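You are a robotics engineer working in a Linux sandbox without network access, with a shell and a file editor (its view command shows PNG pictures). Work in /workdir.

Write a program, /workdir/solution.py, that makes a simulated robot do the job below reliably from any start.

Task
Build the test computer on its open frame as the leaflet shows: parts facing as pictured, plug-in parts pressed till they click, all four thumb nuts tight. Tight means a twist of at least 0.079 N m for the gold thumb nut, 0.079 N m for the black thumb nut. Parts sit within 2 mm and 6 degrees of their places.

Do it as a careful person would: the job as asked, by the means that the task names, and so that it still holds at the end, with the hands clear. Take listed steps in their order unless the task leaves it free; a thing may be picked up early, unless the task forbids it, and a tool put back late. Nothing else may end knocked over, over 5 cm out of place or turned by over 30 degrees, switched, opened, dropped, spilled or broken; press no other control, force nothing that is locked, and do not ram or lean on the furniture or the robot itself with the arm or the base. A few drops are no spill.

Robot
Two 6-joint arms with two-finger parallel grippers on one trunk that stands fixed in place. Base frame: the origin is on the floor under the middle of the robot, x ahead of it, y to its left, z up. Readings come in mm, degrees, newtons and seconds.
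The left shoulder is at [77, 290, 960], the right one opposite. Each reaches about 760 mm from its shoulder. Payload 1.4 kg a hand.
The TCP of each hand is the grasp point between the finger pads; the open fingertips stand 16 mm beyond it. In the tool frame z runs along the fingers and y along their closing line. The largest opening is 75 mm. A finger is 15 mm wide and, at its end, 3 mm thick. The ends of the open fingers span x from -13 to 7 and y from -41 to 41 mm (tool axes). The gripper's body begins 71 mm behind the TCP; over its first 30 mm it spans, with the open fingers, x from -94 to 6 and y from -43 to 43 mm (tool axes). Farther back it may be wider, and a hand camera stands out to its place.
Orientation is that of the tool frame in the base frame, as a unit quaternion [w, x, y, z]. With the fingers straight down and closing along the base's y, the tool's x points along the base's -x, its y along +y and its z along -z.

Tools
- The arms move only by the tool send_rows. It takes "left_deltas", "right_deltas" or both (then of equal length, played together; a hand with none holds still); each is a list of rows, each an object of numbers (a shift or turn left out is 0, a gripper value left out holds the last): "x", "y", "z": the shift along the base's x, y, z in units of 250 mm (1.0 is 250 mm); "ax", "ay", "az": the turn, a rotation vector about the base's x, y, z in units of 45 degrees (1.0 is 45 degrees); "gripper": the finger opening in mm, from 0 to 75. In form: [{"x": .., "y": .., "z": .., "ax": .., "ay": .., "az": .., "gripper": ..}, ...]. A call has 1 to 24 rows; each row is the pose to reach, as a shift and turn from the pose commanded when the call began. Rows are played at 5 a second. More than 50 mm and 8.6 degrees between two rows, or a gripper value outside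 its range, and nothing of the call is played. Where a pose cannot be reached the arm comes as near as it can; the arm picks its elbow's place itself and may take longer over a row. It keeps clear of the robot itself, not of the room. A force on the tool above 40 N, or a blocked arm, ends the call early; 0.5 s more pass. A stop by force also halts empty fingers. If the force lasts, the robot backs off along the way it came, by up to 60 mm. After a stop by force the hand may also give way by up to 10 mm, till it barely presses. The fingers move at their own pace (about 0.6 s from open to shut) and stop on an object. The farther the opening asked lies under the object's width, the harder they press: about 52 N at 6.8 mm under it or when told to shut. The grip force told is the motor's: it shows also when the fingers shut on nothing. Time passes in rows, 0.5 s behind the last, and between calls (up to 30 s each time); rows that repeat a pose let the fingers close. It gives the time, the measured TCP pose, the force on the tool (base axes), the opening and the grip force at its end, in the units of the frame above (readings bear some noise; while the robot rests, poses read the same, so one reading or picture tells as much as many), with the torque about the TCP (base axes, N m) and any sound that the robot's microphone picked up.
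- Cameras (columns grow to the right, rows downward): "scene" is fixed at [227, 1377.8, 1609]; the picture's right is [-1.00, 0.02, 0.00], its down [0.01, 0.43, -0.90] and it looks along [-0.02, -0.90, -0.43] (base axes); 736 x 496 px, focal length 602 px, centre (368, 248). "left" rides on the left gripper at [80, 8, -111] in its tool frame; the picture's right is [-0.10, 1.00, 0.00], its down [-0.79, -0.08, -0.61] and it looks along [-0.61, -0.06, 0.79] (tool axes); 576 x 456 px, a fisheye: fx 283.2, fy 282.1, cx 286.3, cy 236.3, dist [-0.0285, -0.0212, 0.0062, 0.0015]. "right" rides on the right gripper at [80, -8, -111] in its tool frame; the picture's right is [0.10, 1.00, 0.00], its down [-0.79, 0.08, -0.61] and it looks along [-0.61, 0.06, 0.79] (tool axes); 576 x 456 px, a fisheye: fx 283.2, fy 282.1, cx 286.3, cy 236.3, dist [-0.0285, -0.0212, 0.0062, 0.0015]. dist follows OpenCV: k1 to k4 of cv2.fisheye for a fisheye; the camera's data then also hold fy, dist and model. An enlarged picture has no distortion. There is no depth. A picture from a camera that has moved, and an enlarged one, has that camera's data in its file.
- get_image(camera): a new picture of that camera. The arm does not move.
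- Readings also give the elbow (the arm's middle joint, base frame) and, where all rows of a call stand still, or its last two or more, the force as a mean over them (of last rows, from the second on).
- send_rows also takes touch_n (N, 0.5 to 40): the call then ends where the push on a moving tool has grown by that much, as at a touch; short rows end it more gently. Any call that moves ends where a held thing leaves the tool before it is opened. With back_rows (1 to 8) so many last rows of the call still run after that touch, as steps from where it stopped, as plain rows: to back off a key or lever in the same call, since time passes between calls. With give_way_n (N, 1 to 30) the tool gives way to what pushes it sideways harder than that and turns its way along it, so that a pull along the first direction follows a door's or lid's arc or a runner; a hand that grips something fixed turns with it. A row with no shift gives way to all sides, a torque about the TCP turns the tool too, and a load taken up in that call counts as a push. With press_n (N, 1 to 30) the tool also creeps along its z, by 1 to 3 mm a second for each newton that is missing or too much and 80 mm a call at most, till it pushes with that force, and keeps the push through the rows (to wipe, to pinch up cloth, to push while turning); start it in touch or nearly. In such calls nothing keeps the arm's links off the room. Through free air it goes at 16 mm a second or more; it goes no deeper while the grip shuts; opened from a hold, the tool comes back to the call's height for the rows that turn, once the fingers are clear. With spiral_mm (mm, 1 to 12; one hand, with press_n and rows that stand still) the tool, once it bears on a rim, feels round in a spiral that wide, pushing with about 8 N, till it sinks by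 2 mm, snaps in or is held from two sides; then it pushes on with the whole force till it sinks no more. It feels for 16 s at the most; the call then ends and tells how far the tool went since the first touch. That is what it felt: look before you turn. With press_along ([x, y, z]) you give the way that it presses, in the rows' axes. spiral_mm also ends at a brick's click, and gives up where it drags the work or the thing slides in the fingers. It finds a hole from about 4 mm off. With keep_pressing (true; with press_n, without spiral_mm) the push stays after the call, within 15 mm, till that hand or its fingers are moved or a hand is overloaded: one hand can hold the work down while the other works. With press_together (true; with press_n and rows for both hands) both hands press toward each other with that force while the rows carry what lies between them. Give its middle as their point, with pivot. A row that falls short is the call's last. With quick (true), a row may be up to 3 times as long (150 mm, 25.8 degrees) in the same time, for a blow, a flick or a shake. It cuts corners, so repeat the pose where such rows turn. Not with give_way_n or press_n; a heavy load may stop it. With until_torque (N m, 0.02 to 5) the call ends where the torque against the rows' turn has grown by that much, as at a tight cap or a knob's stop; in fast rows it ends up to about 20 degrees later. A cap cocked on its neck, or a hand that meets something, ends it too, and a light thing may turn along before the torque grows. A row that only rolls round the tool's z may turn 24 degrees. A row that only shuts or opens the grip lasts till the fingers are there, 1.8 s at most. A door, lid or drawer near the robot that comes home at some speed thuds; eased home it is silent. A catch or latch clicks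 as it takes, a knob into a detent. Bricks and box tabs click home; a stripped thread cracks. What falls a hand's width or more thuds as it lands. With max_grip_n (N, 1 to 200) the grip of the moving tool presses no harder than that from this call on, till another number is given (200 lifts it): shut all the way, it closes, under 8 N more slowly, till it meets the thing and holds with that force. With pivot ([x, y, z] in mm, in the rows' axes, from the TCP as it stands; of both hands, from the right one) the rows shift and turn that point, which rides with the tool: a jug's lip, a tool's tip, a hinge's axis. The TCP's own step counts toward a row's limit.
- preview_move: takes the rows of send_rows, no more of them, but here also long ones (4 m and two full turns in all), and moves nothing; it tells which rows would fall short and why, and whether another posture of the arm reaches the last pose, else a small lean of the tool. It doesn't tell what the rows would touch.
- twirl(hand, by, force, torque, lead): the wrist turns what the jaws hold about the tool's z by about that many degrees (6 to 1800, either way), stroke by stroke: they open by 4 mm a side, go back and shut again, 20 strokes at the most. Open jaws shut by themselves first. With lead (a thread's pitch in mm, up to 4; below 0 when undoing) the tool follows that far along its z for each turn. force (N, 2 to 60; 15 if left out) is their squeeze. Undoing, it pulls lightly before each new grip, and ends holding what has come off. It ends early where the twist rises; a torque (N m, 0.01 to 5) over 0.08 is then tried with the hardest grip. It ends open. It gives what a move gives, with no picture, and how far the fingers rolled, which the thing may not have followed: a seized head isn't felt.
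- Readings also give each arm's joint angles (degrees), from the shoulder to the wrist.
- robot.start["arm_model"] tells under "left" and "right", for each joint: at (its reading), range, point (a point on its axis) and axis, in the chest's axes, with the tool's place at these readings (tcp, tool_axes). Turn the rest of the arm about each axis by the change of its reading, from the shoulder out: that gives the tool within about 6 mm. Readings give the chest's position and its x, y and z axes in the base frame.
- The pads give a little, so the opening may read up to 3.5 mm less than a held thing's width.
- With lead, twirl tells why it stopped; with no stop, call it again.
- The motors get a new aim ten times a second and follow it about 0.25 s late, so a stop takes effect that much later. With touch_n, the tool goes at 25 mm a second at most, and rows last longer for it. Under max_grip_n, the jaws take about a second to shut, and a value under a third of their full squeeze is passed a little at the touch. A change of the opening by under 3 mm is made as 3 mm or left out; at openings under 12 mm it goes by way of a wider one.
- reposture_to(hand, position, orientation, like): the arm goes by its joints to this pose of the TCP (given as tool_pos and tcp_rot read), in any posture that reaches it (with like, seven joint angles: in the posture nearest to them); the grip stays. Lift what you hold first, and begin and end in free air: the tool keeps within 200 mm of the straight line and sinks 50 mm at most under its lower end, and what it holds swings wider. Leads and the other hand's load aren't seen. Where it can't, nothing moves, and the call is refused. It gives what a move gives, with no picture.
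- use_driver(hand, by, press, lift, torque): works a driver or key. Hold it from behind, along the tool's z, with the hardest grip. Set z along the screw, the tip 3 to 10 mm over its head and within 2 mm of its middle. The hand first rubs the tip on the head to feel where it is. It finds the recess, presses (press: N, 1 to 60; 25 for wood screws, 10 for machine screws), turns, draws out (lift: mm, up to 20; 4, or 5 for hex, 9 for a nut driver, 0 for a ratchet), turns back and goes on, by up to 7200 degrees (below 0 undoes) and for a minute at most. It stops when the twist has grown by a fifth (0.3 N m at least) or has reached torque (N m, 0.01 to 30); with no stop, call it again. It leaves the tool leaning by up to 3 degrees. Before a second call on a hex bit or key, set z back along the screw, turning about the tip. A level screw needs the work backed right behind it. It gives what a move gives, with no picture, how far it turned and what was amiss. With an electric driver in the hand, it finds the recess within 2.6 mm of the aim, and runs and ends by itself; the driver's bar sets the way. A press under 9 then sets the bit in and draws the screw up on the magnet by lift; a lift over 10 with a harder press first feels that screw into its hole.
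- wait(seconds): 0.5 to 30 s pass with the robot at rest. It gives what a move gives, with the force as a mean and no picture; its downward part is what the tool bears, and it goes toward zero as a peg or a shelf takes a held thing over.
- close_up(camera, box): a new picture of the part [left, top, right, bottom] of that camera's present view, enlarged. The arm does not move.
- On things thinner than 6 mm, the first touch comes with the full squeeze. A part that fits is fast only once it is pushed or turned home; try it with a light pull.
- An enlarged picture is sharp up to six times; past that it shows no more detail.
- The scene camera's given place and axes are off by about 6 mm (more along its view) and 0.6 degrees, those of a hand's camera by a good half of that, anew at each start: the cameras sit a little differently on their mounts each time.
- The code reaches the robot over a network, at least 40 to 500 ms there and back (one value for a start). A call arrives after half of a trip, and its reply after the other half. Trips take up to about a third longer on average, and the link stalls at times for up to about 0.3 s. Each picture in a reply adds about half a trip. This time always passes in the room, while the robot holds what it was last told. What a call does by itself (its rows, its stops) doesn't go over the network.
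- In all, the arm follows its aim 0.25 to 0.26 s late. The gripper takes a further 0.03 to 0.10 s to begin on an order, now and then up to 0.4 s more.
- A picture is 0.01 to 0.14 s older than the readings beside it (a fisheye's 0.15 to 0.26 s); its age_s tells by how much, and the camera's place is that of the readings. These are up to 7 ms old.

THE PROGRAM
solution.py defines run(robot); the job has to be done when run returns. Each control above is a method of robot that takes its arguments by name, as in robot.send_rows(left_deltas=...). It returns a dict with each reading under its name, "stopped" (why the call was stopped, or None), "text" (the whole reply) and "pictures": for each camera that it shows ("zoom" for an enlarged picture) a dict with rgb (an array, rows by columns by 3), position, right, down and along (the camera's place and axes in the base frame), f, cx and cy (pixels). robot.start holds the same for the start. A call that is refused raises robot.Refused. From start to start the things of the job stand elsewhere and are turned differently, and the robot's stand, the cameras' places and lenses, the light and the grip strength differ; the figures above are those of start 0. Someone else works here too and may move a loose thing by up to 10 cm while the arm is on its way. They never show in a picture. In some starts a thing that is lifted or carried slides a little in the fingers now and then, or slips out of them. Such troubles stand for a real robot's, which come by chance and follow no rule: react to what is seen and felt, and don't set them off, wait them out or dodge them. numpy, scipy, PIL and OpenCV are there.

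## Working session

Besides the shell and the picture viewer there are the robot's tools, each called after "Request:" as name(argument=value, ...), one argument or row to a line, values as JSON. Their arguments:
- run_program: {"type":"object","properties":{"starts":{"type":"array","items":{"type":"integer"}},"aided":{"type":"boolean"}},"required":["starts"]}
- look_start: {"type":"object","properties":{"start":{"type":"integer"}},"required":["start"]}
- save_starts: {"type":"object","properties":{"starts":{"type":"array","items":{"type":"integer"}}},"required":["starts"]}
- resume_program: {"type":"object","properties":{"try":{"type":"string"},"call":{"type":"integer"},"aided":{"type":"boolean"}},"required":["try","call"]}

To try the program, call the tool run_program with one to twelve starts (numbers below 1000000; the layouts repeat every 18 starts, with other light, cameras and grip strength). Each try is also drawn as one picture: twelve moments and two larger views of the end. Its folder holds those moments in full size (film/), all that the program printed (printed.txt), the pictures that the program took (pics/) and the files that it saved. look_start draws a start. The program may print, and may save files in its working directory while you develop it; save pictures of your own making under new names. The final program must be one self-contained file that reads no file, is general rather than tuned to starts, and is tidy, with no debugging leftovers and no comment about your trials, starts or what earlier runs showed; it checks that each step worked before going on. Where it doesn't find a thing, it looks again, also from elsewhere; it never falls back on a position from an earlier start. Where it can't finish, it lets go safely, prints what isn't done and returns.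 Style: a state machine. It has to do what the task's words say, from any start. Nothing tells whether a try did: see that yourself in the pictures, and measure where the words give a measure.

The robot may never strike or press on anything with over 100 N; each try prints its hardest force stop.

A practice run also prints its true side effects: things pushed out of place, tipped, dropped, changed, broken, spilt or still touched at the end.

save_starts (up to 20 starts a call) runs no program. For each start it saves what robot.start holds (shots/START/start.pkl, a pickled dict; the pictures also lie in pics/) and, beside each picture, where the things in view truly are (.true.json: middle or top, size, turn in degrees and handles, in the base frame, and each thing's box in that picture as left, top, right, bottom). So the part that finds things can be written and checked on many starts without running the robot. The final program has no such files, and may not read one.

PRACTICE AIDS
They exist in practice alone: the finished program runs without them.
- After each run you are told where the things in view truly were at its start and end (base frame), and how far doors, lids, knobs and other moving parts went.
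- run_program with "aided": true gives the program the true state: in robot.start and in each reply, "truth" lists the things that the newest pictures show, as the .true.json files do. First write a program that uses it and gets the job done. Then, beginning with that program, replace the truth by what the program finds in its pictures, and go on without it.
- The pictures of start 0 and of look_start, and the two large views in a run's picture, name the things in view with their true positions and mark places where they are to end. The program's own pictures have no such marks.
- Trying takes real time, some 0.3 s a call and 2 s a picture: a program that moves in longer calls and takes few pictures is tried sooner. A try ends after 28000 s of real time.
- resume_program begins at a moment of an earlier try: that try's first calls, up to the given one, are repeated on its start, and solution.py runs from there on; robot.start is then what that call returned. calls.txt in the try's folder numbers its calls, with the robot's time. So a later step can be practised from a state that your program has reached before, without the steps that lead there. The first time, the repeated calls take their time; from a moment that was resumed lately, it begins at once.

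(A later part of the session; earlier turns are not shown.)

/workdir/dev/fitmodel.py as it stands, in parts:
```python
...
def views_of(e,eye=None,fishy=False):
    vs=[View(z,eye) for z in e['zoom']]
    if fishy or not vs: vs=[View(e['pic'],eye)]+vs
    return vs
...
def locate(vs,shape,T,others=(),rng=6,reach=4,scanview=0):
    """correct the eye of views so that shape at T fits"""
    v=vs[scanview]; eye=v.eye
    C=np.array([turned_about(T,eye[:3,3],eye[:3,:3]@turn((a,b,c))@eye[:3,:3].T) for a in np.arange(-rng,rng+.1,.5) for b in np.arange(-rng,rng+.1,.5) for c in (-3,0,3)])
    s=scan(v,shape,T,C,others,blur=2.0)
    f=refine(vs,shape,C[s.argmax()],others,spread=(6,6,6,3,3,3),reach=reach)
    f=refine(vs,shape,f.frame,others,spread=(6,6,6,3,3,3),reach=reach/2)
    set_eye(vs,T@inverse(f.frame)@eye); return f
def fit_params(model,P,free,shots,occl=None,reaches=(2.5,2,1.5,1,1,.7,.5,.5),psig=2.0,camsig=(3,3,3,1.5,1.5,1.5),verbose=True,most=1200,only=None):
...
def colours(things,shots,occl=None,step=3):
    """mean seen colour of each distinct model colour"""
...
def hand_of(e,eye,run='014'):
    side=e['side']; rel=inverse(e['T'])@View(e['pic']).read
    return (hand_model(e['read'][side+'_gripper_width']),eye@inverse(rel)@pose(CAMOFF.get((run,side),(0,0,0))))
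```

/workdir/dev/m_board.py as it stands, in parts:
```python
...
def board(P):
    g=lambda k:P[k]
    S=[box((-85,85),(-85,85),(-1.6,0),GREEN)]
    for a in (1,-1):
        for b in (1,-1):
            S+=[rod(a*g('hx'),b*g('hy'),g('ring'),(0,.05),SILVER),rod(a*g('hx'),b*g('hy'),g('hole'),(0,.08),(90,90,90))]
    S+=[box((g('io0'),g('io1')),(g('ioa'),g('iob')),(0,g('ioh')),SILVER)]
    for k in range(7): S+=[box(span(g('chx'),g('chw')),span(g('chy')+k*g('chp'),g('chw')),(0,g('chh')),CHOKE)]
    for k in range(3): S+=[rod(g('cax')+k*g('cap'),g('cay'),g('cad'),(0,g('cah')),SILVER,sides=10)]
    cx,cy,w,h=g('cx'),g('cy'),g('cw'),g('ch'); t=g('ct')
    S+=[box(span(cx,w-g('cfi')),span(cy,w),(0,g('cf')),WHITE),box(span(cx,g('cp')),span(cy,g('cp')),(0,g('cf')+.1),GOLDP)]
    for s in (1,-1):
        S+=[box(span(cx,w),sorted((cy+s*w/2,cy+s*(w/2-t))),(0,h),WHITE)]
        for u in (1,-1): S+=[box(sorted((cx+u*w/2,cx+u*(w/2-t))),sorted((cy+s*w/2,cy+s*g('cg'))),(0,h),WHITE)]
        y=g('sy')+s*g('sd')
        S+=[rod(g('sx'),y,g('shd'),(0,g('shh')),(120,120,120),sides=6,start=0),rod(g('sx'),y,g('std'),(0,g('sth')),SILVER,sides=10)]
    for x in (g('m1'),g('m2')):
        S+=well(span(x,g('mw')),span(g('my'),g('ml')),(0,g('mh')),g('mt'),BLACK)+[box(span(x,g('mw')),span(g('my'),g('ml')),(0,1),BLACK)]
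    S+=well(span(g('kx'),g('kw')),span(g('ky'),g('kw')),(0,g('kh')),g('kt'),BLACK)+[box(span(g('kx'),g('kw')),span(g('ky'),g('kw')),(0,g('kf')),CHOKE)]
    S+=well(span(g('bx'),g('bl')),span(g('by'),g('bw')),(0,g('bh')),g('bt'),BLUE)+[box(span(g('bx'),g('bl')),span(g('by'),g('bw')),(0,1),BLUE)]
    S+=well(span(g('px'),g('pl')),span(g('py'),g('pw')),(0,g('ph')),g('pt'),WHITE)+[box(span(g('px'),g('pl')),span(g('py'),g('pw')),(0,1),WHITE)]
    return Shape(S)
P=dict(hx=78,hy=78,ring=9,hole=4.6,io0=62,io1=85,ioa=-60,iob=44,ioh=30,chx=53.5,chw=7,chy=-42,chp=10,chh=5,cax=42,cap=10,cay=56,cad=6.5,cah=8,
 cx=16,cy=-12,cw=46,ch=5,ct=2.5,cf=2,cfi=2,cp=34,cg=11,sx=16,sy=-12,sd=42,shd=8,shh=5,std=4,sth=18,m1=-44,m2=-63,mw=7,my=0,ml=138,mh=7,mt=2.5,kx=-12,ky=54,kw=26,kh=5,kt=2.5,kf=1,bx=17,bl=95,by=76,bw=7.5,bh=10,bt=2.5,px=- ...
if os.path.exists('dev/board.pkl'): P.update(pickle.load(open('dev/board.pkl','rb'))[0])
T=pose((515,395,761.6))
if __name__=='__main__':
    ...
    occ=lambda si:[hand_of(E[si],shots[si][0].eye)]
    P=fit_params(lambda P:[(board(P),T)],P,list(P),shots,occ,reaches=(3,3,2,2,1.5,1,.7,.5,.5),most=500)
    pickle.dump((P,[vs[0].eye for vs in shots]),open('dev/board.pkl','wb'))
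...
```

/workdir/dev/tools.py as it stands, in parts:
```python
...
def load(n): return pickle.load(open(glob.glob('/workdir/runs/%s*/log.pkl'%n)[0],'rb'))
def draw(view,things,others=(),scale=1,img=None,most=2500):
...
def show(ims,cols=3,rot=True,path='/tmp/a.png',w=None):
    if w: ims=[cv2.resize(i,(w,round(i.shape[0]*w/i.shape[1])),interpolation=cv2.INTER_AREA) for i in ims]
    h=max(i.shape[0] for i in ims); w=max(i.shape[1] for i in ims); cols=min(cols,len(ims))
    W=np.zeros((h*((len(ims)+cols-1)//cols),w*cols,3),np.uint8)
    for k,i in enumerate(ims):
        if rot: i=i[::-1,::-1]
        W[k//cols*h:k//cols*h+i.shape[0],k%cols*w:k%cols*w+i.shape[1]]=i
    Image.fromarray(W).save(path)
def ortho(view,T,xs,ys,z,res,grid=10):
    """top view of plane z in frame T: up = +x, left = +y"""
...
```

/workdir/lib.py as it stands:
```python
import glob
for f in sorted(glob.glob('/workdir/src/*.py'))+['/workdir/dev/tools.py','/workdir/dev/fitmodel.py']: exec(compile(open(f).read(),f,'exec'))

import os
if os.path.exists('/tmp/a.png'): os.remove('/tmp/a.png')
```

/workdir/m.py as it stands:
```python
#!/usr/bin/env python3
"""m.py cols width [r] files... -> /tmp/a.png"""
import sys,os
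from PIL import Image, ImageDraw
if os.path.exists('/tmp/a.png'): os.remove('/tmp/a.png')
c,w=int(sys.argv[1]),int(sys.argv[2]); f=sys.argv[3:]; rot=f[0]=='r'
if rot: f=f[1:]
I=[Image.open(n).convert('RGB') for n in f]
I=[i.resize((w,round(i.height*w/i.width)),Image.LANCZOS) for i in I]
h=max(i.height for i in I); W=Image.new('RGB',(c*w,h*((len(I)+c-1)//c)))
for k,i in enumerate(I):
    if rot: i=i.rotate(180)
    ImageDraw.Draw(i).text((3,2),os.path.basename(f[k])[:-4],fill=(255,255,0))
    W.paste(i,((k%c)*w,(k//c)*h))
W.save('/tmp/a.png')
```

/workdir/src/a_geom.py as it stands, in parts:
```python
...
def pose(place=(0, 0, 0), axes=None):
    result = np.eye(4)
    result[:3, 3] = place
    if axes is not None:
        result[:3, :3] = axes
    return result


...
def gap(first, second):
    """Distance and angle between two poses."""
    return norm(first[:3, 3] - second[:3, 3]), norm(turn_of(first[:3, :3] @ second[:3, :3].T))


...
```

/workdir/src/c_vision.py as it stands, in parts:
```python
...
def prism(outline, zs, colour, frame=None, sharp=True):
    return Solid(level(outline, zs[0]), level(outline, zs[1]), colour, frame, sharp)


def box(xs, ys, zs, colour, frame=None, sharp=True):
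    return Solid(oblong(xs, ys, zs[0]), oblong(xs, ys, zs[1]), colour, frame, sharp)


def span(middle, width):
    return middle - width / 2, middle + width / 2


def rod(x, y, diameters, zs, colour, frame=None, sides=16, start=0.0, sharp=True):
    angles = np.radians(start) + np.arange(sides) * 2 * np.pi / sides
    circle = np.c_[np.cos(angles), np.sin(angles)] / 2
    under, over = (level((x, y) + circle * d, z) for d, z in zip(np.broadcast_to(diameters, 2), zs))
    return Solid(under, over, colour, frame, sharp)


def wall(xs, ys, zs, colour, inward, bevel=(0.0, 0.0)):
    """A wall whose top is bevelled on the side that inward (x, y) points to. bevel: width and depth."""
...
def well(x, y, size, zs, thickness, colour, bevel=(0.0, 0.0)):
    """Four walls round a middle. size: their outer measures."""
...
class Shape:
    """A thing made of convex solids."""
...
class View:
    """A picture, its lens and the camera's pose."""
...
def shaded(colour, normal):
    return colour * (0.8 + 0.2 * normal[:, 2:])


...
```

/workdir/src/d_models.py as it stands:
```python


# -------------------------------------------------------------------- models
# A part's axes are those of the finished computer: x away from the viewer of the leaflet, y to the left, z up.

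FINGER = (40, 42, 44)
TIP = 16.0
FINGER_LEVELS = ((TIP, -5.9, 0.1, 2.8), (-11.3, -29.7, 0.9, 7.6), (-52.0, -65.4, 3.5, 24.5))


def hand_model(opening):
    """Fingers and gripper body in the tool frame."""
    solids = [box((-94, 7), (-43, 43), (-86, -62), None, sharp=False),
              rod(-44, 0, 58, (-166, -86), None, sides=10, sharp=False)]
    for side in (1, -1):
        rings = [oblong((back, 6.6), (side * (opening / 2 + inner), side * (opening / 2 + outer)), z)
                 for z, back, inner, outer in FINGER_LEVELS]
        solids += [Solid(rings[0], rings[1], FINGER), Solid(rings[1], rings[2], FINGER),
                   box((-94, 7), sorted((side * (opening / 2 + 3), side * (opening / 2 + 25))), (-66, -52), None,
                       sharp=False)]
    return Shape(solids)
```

View /tmp/a.png

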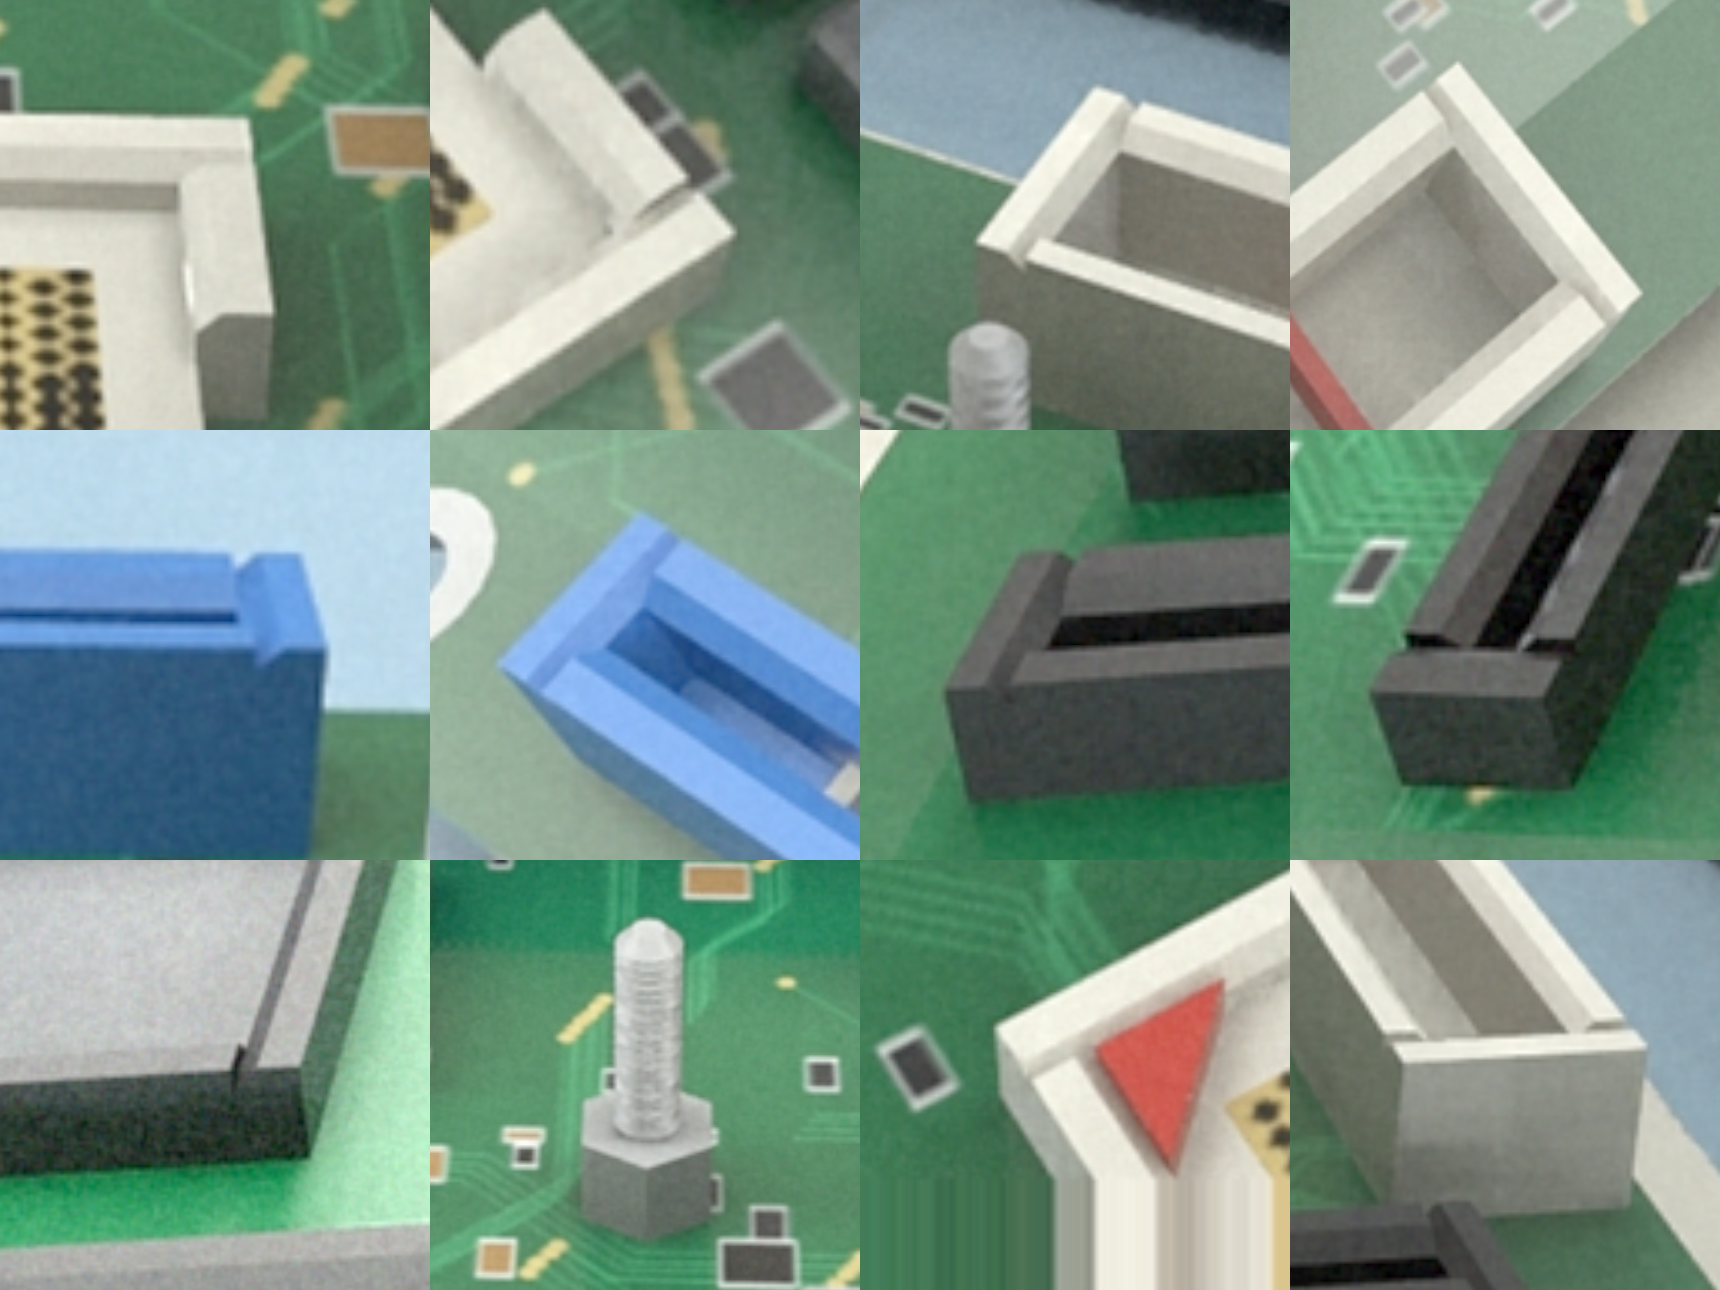

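```bash
cd /workdir && python3 - <<'EOF'
s=open('dev/m_board.py').read()
a=s.index("    S+=[box(span(cx,w-g('cfi'))"); b=s.index("    return Shape(S)")
s=s[:a]+'''    B=(g('bv'),g('bv'))
    S+=[box(span(cx,w-2*t),span(cy,w-2*t),(0,g('cf')),WHITE),box(span(cx,g('cp')),span(cy,g('cp')),(0,g('cf')+.1),GOLDP)]
    S+=[prism([(cx-g('r0'),cy+g('r0')),(cx-g('r1'),cy+g('r0')),(cx-g('r0'),cy+g('r1'))],(0,g('rh')),RED)]
    for s in (1,-1):
        S+=[wall(span(cx,w),sorted((cy+s*w/2,cy+s*(w/2-t))),(0,h),WHITE,(0,-s),B)]
        for u in (1,-1): S+=[wall(sorted((cx+u*w/2,cx+u*(w/2-t))),sorted((cy+s*w/2,cy+s*g('cg'))),(0,h),WHITE,(-u,0),B)]
        y=g('sy')+s*g('sd')
        S+=[rod(g('sx'),y,g('shd'),(0,g('shh')),(120,120,120),sides=6,start=0),rod(g('sx'),y,g('std'),(0,g('sth')),SILVER,sides=10),rod(g('sx'),y,(g('std'),g('stt')),(g('sth'),g('stc')),SILVER,sides=10)]
    for x in (g('m1'),g('m2')):
        S+=well(x,g('my'),(g('mw'),g('ml')),(0,g('mh')),g('mt'),BLACK,B)+[box(span(x,g('mw')),span(g('my'),g('ml')),(0,1),(15,15,15))]
    S+=well(g('kx'),g('ky'),(g('kw'),g('kw')),(0,g('kh')),g('kt'),BLACK,B)+[box(span(g('kx'),g('kw')-1),span(g('ky'),g('kw')-1),(0,g('kf')),CHOKE)]
    S+=well(g('bx'),g('by'),(g('bl'),g('bw')),(0,g('bh')),g('bt'),BLUE,B)+[box(span(g('bx'),g('bl')),span(g('by'),g('bw')),(0,1),BLUE)]
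    S+=well(g('px'),g('py'),(g('pl'),g('pw')),(0,g('ph')),g('pt'),WHITE,B)+[box(span(g('px'),g('pl')),span(g('py'),g('pw')),(0,g('pf')),WHITE)]
'''+s[b:]
s=s.replace("T=pose((515","P.update(cax=36,bv=1.2,r0=20,r1=13,rh=4,stt=1.5,stc=19,sth=17.5,ct=3,mt=3,bt=3,pt=3,kt=3,pf=1,kf=1);P.pop('cfi',0)\nT=pose((515")
s=s.replace("reaches=(3,3,2,2,1.5,1,.7,.5,.5)","reaches=(1.5,1,.7,.5,.5,.4)")
s+="    colours([(board(P),T)],shots,occ)\n"
open('dev/m_board.py','w').write(s)
EOF
python3 dev/m_board.py;  ./m.py 3 576 r /tmp/s014/0{1,3,5}_cpu0.png /tmp/s014/0{1,3,9}_cpu1.png
```

```text
0.6848056195012567 (1.3223595451462125, 3.481214996583711)
0.6541870720805026 (2.2968550320447125, 3.070427685551229)
0.6417217246051862 (7.428704153160717, 3.462936113960691)
0.6132798308699153 (8.09790616565438, 3.3293211736989696)
0.69130390809087 (9.978047318794896, 3.64021408594449)
support 0.66 rms px 0.50
hx=77.99, hy=78.07, ring=9.49, hole=4.64, io0=61.53, io1=85.48, ioa=-59.75, iob=44.24, ioh=28.18, chx=53.15, chw=7.36, chy=-44.07, chp=11.01, chh=4.20, cax=36.08, cap=9.02, cay=55.04, cad=6.40, cah=7.85, cx=16.09, cy=-12.02, cw=46.87, ch=5.54, ct=3.10, cf=2.87, cp=32.77, cg=10.97, sx=16.10, sy=-12.07, sd=41.99, shd=8.61, shh=5.90, std=4.16, sth=18.30, m1=-43.93, m2=-62.96, mw=8.29, my=0.03, ml=139.74, mh=6.84, mt=3.01, kx=-12.93, ky=53.05, kw=26.50, kh=4.81, kt=2.97, kf=1.00(±2.0), bx=16.05, bl=91.86, by=76.02, bw=8.35, bh=10.33, bt=3.06, px=-3.89, pl=56.87, py=-76.09, pw=14.84, ph=10.91, pt=3.12, bv=1.16, r0=20.88, r1=13.44, rh=5.14, stt=2.24(±0.2), stc=19.58(±0.2), pf=1.00(±2.0)
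(15, 15, 15) top [22. 22. 21.] side [14. 21. 17.] 5318
(38, 38, 38) top [40. 41. 40.] side [12. 16. 13.] 49297
(40, 88, 52) top [36. 69. 46.] side [33. 53. 37.] 241349
(90, 90, 90) top [84. 86. 79.] side [ 82.  95. 100.] 625
(115, 105, 62) top [99. 89. 59.] side [147. 138. 104.] 26642
(120, 120, 120) top [103. 105. 102.] side [50. 57. 52.] 2400
(150, 152, 152) top [142. 144. 140.] side [ 96. 102. 101.] 64205
(170, 55, 48) top [133.  53.  47.] side [89. 36. 30.] 1102
(175, 173, 163) top [153. 152. 138.] side [75. 75. 65.] 48542
(45, 88, 150) top [ 55.  91. 146.] side [18. 44. 72.] 18196
(62, 64, 66) top [52. 54. 54.] side [24. 29. 27.] 16771
(40, 42, 44) top None side [39. 41. 40.] 28746
```

View /tmp/a.png

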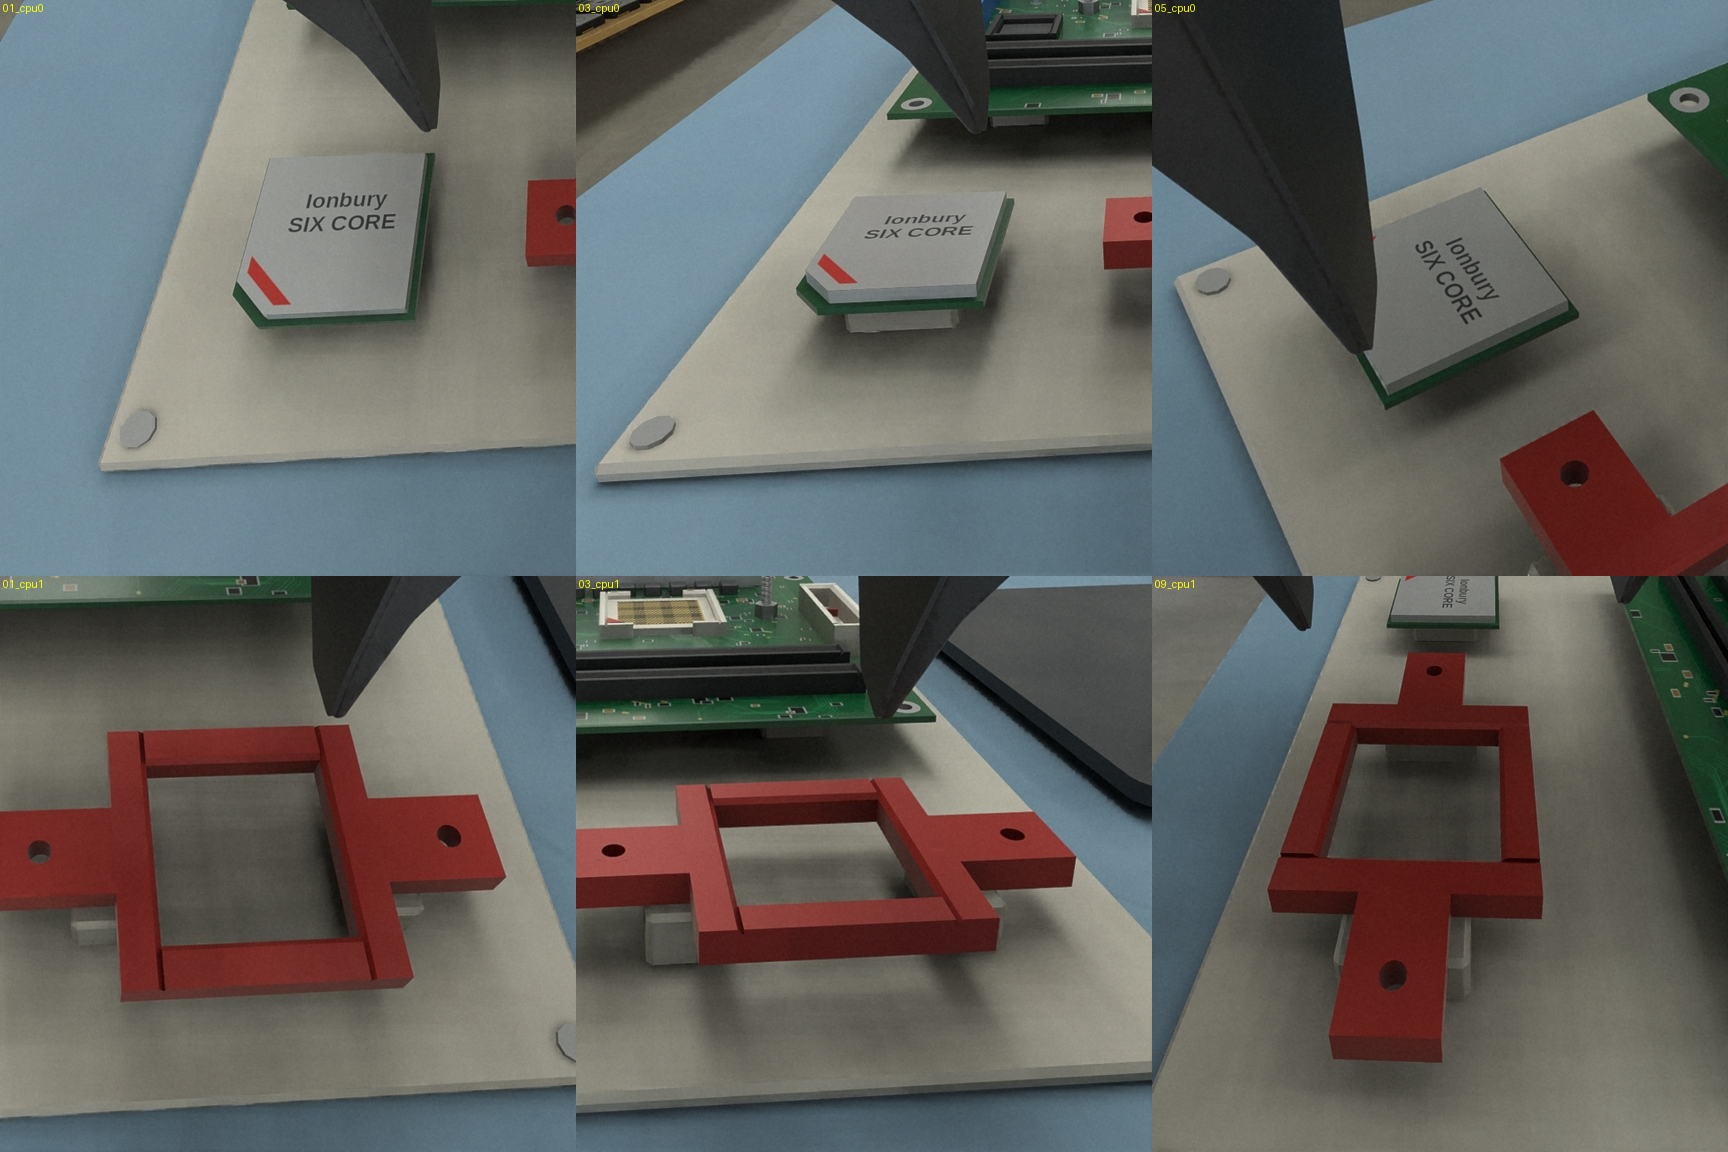

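```bash
cd /workdir && sed -i 's/return colour \* (0.8 + 0.2 \* normal\[:, 2:\])/return colour * np.maximum(0.62 + 0.38 * normal[:, 2:], 0.45)/' src/c_vision.py && cat >> src/d_models.py <<'EOF'


GREEN, SILVER, WHITE, BLACK = (38, 80, 50), (150, 152, 148), (168, 166, 152), (42, 43, 42)
BLUE, RED, GREY, PITCH = (52, 92, 150), (135, 42, 38), (58, 60, 60), (18, 18, 18)
BEVEL = (1.2, 1.2)
CPU_AT, STUD_SPREAD, HOLE_SPREAD = (16.0, -12.0), 42.0, 78.0


def threaded_stud(x, y, zs, colour, width):
    """A hexagonal spacer with a pointed thread on it. zs: foot, shoulder and tip."""
    return [rod(x, y, width, zs[:2], colour, sides=6), rod(x, y, 4.1, (zs[1], zs[2] - 1.4), SILVER, sides=10),
            rod(x, y, (4.1, 2.0), (zs[2] - 1.4, zs[2]), SILVER, sides=10)]


def board_model():
    """Origin: the middle of the top face."""
    x, y = CPU_AT
    solids = [box((-85, 85), (-85, 85), (-1.6, 0), GREEN), box((61.5, 85.4), (-59.7, 44.2), (0, 28.2), SILVER),
              box(span(x, 41), span(y, 41), (0, 2.9), WHITE), box(span(x, 32.8), span(y, 32.8), (0, 3), (105, 94, 62)),
              prism([(x - 20.6, y + 20.6), (x - 13.4, y + 20.6), (x - 20.6, y + 13.4)], (0, 5.1), (150, 58, 50)),
              *well(-13, 53, (26.5, 26.5), (0, 4.8), 3, BLACK, BEVEL), box(span(-13, 25), span(53, 25), (0, 1), GREY),
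              *well(16, 76, (91.8, 8.3), (0, 10.3), 3, BLUE, BEVEL), box(span(16, 90), span(76, 6), (0, 1), BLUE),
              *well(-4, -76, (56.8, 14.8), (0, 10.9), 3.1, WHITE, BEVEL), box(span(-4, 55), span(-76, 12), (0, 1), WHITE)]
    solids += [box(span(53.1, 7.3), span(-44 + 11 * k, 7.3), (0, 4.2), GREY) for k in range(7)]
    solids += [rod(36 + 9 * k, 55, 6.4, (0, 7.9), SILVER, sides=10) for k in range(3)]
    for slot in (-44, -63):
        solids += well(slot, 0, (8.3, 139.7), (0, 6.9), 3, BLACK, BEVEL)
        solids.append(box(span(slot, 6), span(0, 138), (0, 1), PITCH))
    for side in (1, -1):
        solids += threaded_stud(x, y + side * STUD_SPREAD, (0, 5.9, 19.6), (110, 112, 110), 8.6)
        solids.append(wall(span(x, 46.8), span(y + side * 21.9, 3), (0, 5.5), WHITE, (0, -side), BEVEL))
        for end in (1, -1):
            solids += [wall(span(x + end * 21.9, 3), span(y + side * 17.2, 12.4), (0, 5.5), WHITE, (-end, 0), BEVEL),
                       rod(end * HOLE_SPREAD, side * HOLE_SPREAD, 9.5, (0, 0.05), SILVER),
                       rod(end * HOLE_SPREAD, side * HOLE_SPREAD, 4.6, (0, 0.08), (85, 88, 85))]
    return Shape(solids)
EOF
cat > /tmp/t.py <<'EOF'
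exec(open('lib.py').read())
st,L=load('014'); E=[L[i] for i in (0,2,4,6,8)]
P,eyes=pickle.load(open('dev/board.pkl','rb')); T=pose((515,395,761.6))
ims=[]
for i in (0,1,4):
    v=View(E[i]['pic'],eyes[i]); ims.append(ortho(v,pose((515,395,0)),(-220,110),(-130,130),744,.45,20))
show(ims,rot=False)
EOF
python3 /tmp/t.py
```

```text
(no output)
```

View /tmp/a.png

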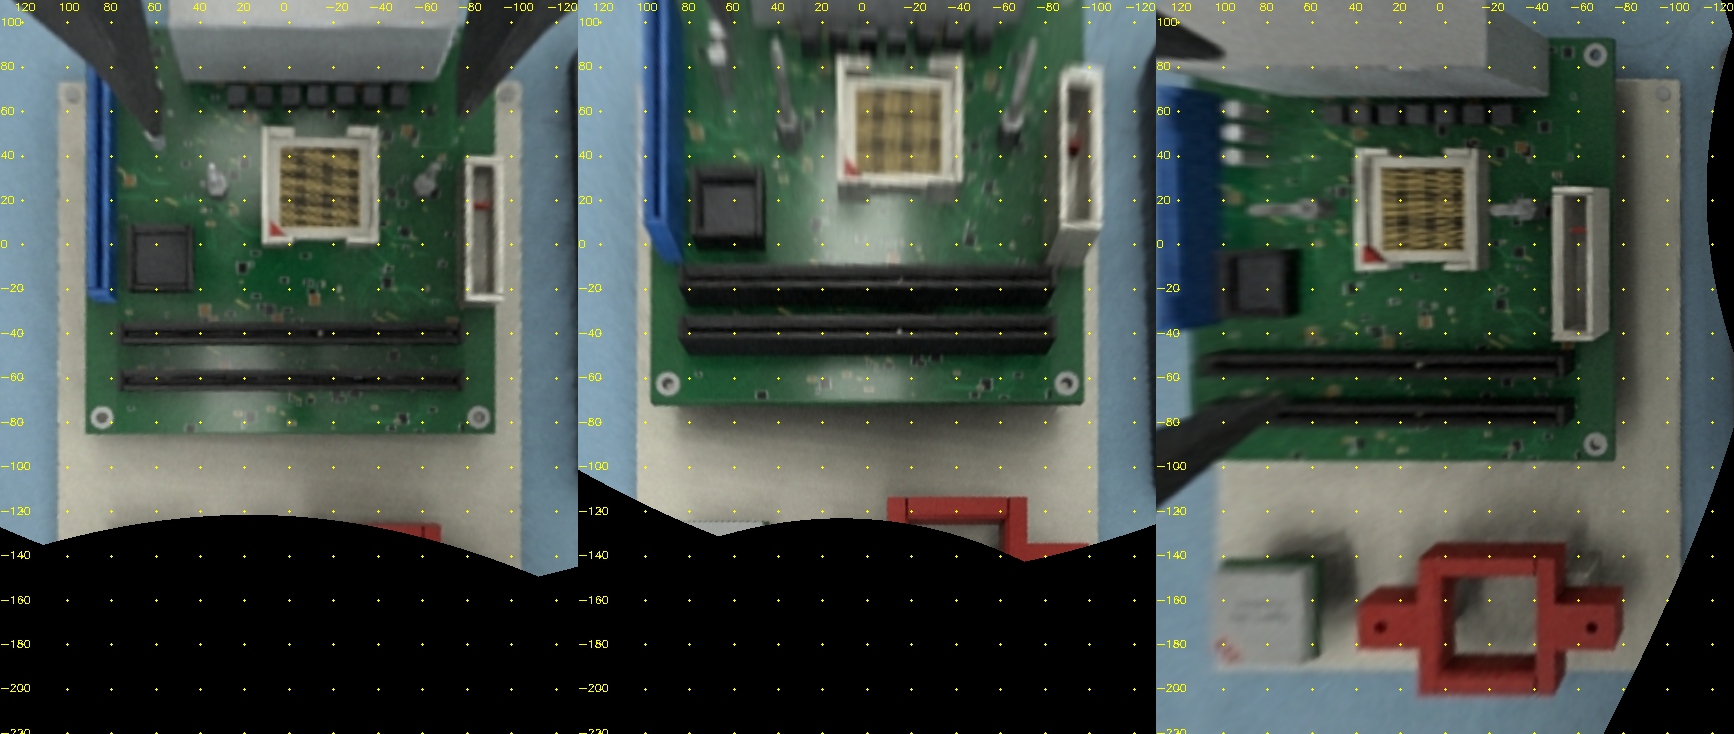

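```bash
cd /workdir && cat > dev/m_cpu.py <<'EOF'
exec(open('lib.py').read())
st,L=load('014'); E=[L[i] for i in (1,3,5,7,9)]
TRAY=(140,139,125)
def cut(w,c): return [(w,w),(-w+c,w),(-w,w-c),(-w,-w),(w,-w)]
def cpu(g):
    return Shape([prism(cut(20,g['c0']),(0,g['h0']),GREEN),prism(cut(g['lw'],g['c1']),(g['h0'],g['h1']),(135,136,138)),
      prism([(-g['re'],g['ra']),(-g['ra'],g['re']),(-g['rb'],g['re']),(-g['re'],g['rb'])],(g['h1'],g['h1']+.05),(160,50,45))])
def cf(g):
    S=well(0,0,(54,g['fy']),(0,g['fh']),(g['ft'],g['fu']),RED,BEVEL)
    for s in (1,-1): S+=[box(span(0,g['ew']),sorted((s*26,s*g['el'])),(0,g['fh']),RED),rod(0,s*g['hs'],g['hd'],(g['fh']-.1,g['fh']+.03),(50,25,25))]
    return Shape(S)
def tray(g):
    S=[box((g['t0'],g['t1']),span(g['ty'],g['tw']),(0,4),TRAY),box(span(-150,g['pw']),span(60,g['pw']),(4,16),TRAY)]
    for s in (1,-1):
        S+=[box(span(-150,g['rx']),span(-35+s*g['rs'],g['ry']),(4,16),TRAY)]
        for x in (g['t0']+g['si'],g['t1']-g['si']): S+=[rod(x,g['ty']+s*(g['tw']/2-g['si']),g['sd'],(4,4.8),(125,127,127),sides=10)]
    return Shape(S)
P=dict(c0=8,h0=1.6,lw=18,c1=8,h1=4.6,re=15,ra=6,rb=11,fy=54,fh=7,ft=8,fu=8,ew=18,el=51,hs=42,hd=4.6,t0=-191,t1=74,ty=0,tw=208,pw=26,rx=26,rs=28,ry=14,si=7,sd=8,
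  ux=-150,uy=60,uz=756,vx=-150,vy=-35,vz=756)
B=board_model()
def model(g): return [(cf(g),pose((515+g['vx'],395+g['vy'],g['vz']))),(cpu(g),pose((515+g['ux'],395+g['uy'],g['uz']))),(tray(g),pose((515,395,740))),(B,pose((515,395,761.6)))]
shots=[views_of(e,fishy=True) for e in E]
for e,vs in zip(E,shots):
    M=model(P); f=locate(vs,*M[0],[hand_of(e,vs[0].eye)]+M[1:]); print(f.support,gap(vs[0].eye,vs[0].read))
occ=lambda si:[hand_of(E[si],shots[si][0].eye)]
P=fit_params(model,P,[],shots,occ,reaches=(4,3,2),most=300)
P=fit_params(model,P,list(P),shots,occ,reaches=(3,2,2,1.5,1,.7,.5,.5),most=400)
colours(model(P)[:3],shots,occ)
show([draw(shots[i][j],model(P),occ(i)) for i,j in ((0,1),(0,2),(1,1),(1,2),(3,1),(4,2))])
EOF
python3 dev/m_cpu.py
```

```text
0.7781765213819816 (1.3936667144453139, 3.293248474294588)
0.6718412609708835 (2.2609483916086224, 3.1894996237107502)
0.7228735968666592 (7.351657615339759, 3.2034450565525674)
0.7543286933639829 (4.736884154472308, 3.01186324893216)
0.7920416343574813 (8.874894676618924, 3.6217309246151586)
support 0.70 rms px 1.31

support 0.72 rms px 0.59
c0=6.98, h0=1.45, lw=18.49, c1=7.32, h1=4.56, re=16.60, ra=5.68, rb=9.39, fy=54.22, fh=6.97, ft=7.96, fu=8.04, ew=17.97, el=50.97, hs=42.00, hd=4.75, t0=-192.91, t1=72.50(±0.7), ty=0.17, tw=208.02, pw=20.96(±0.2), rx=23.50, rs=28.28, ry=15.55, si=6.53, sd=6.21, ux=-150.10, uy=59.85, uz=756.21, vx=-149.99, vy=-35.05, vz=755.94
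(38, 80, 50) top [39. 62. 44.] side [32. 46. 33.] 2162
(40, 42, 44) top None side [36. 37. 36.] 19277
(50, 25, 25) top [42. 16. 13.] side [86. 35. 31.] 617
(125, 127, 127) top [142. 144. 140.] side [108. 108. 100.] 507
(135, 42, 38) top [105.  37.  32.] side [68. 27. 24.] 43716
(135, 136, 138) top [145. 145. 141.] side [84. 87. 81.] 14100
(140, 139, 125) top [111. 110.  99.] side [76. 76. 72.] 212438
(160, 50, 45) top [163.  60.  54.] side [180. 140. 134.] 278
```

View /tmp/a.png

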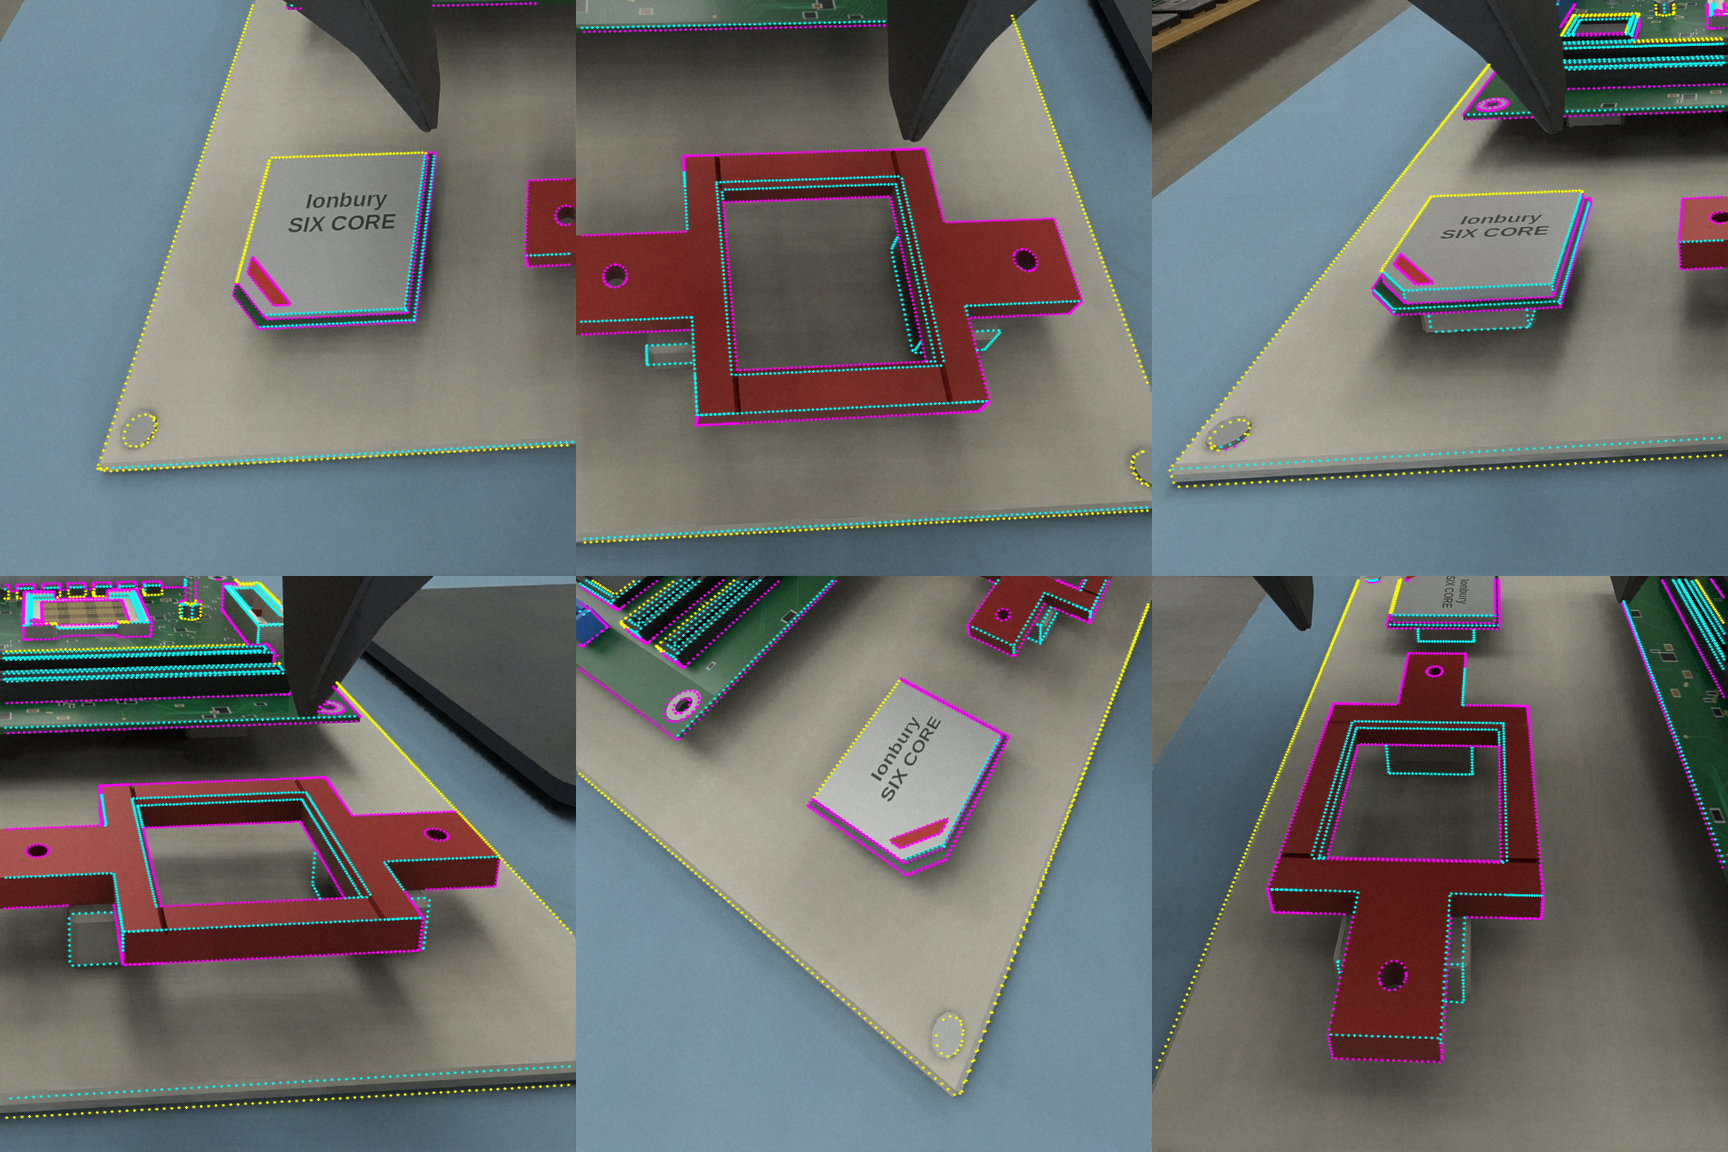

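```bash
cd /workdir && python3 - <<'EOF'
import re
s=open('m.py').read().replace("W.save('/tmp/a.png')","W.save(os.environ.get('O','/tmp/a.png'))").replace("if os.path.exists('/tmp/a.png'): os.remove('/tmp/a.png')\n","")
open('m.py','w').write(s)
EOF
O=/tmp/b.png ./m.py 3 576 r /tmp/s014/f10.png /tmp/s014/10_frame{0,2}.png /tmp/s014/11_frame{0,2}.png /tmp/s014/12_frame2.png
```

```text
(no output)
```

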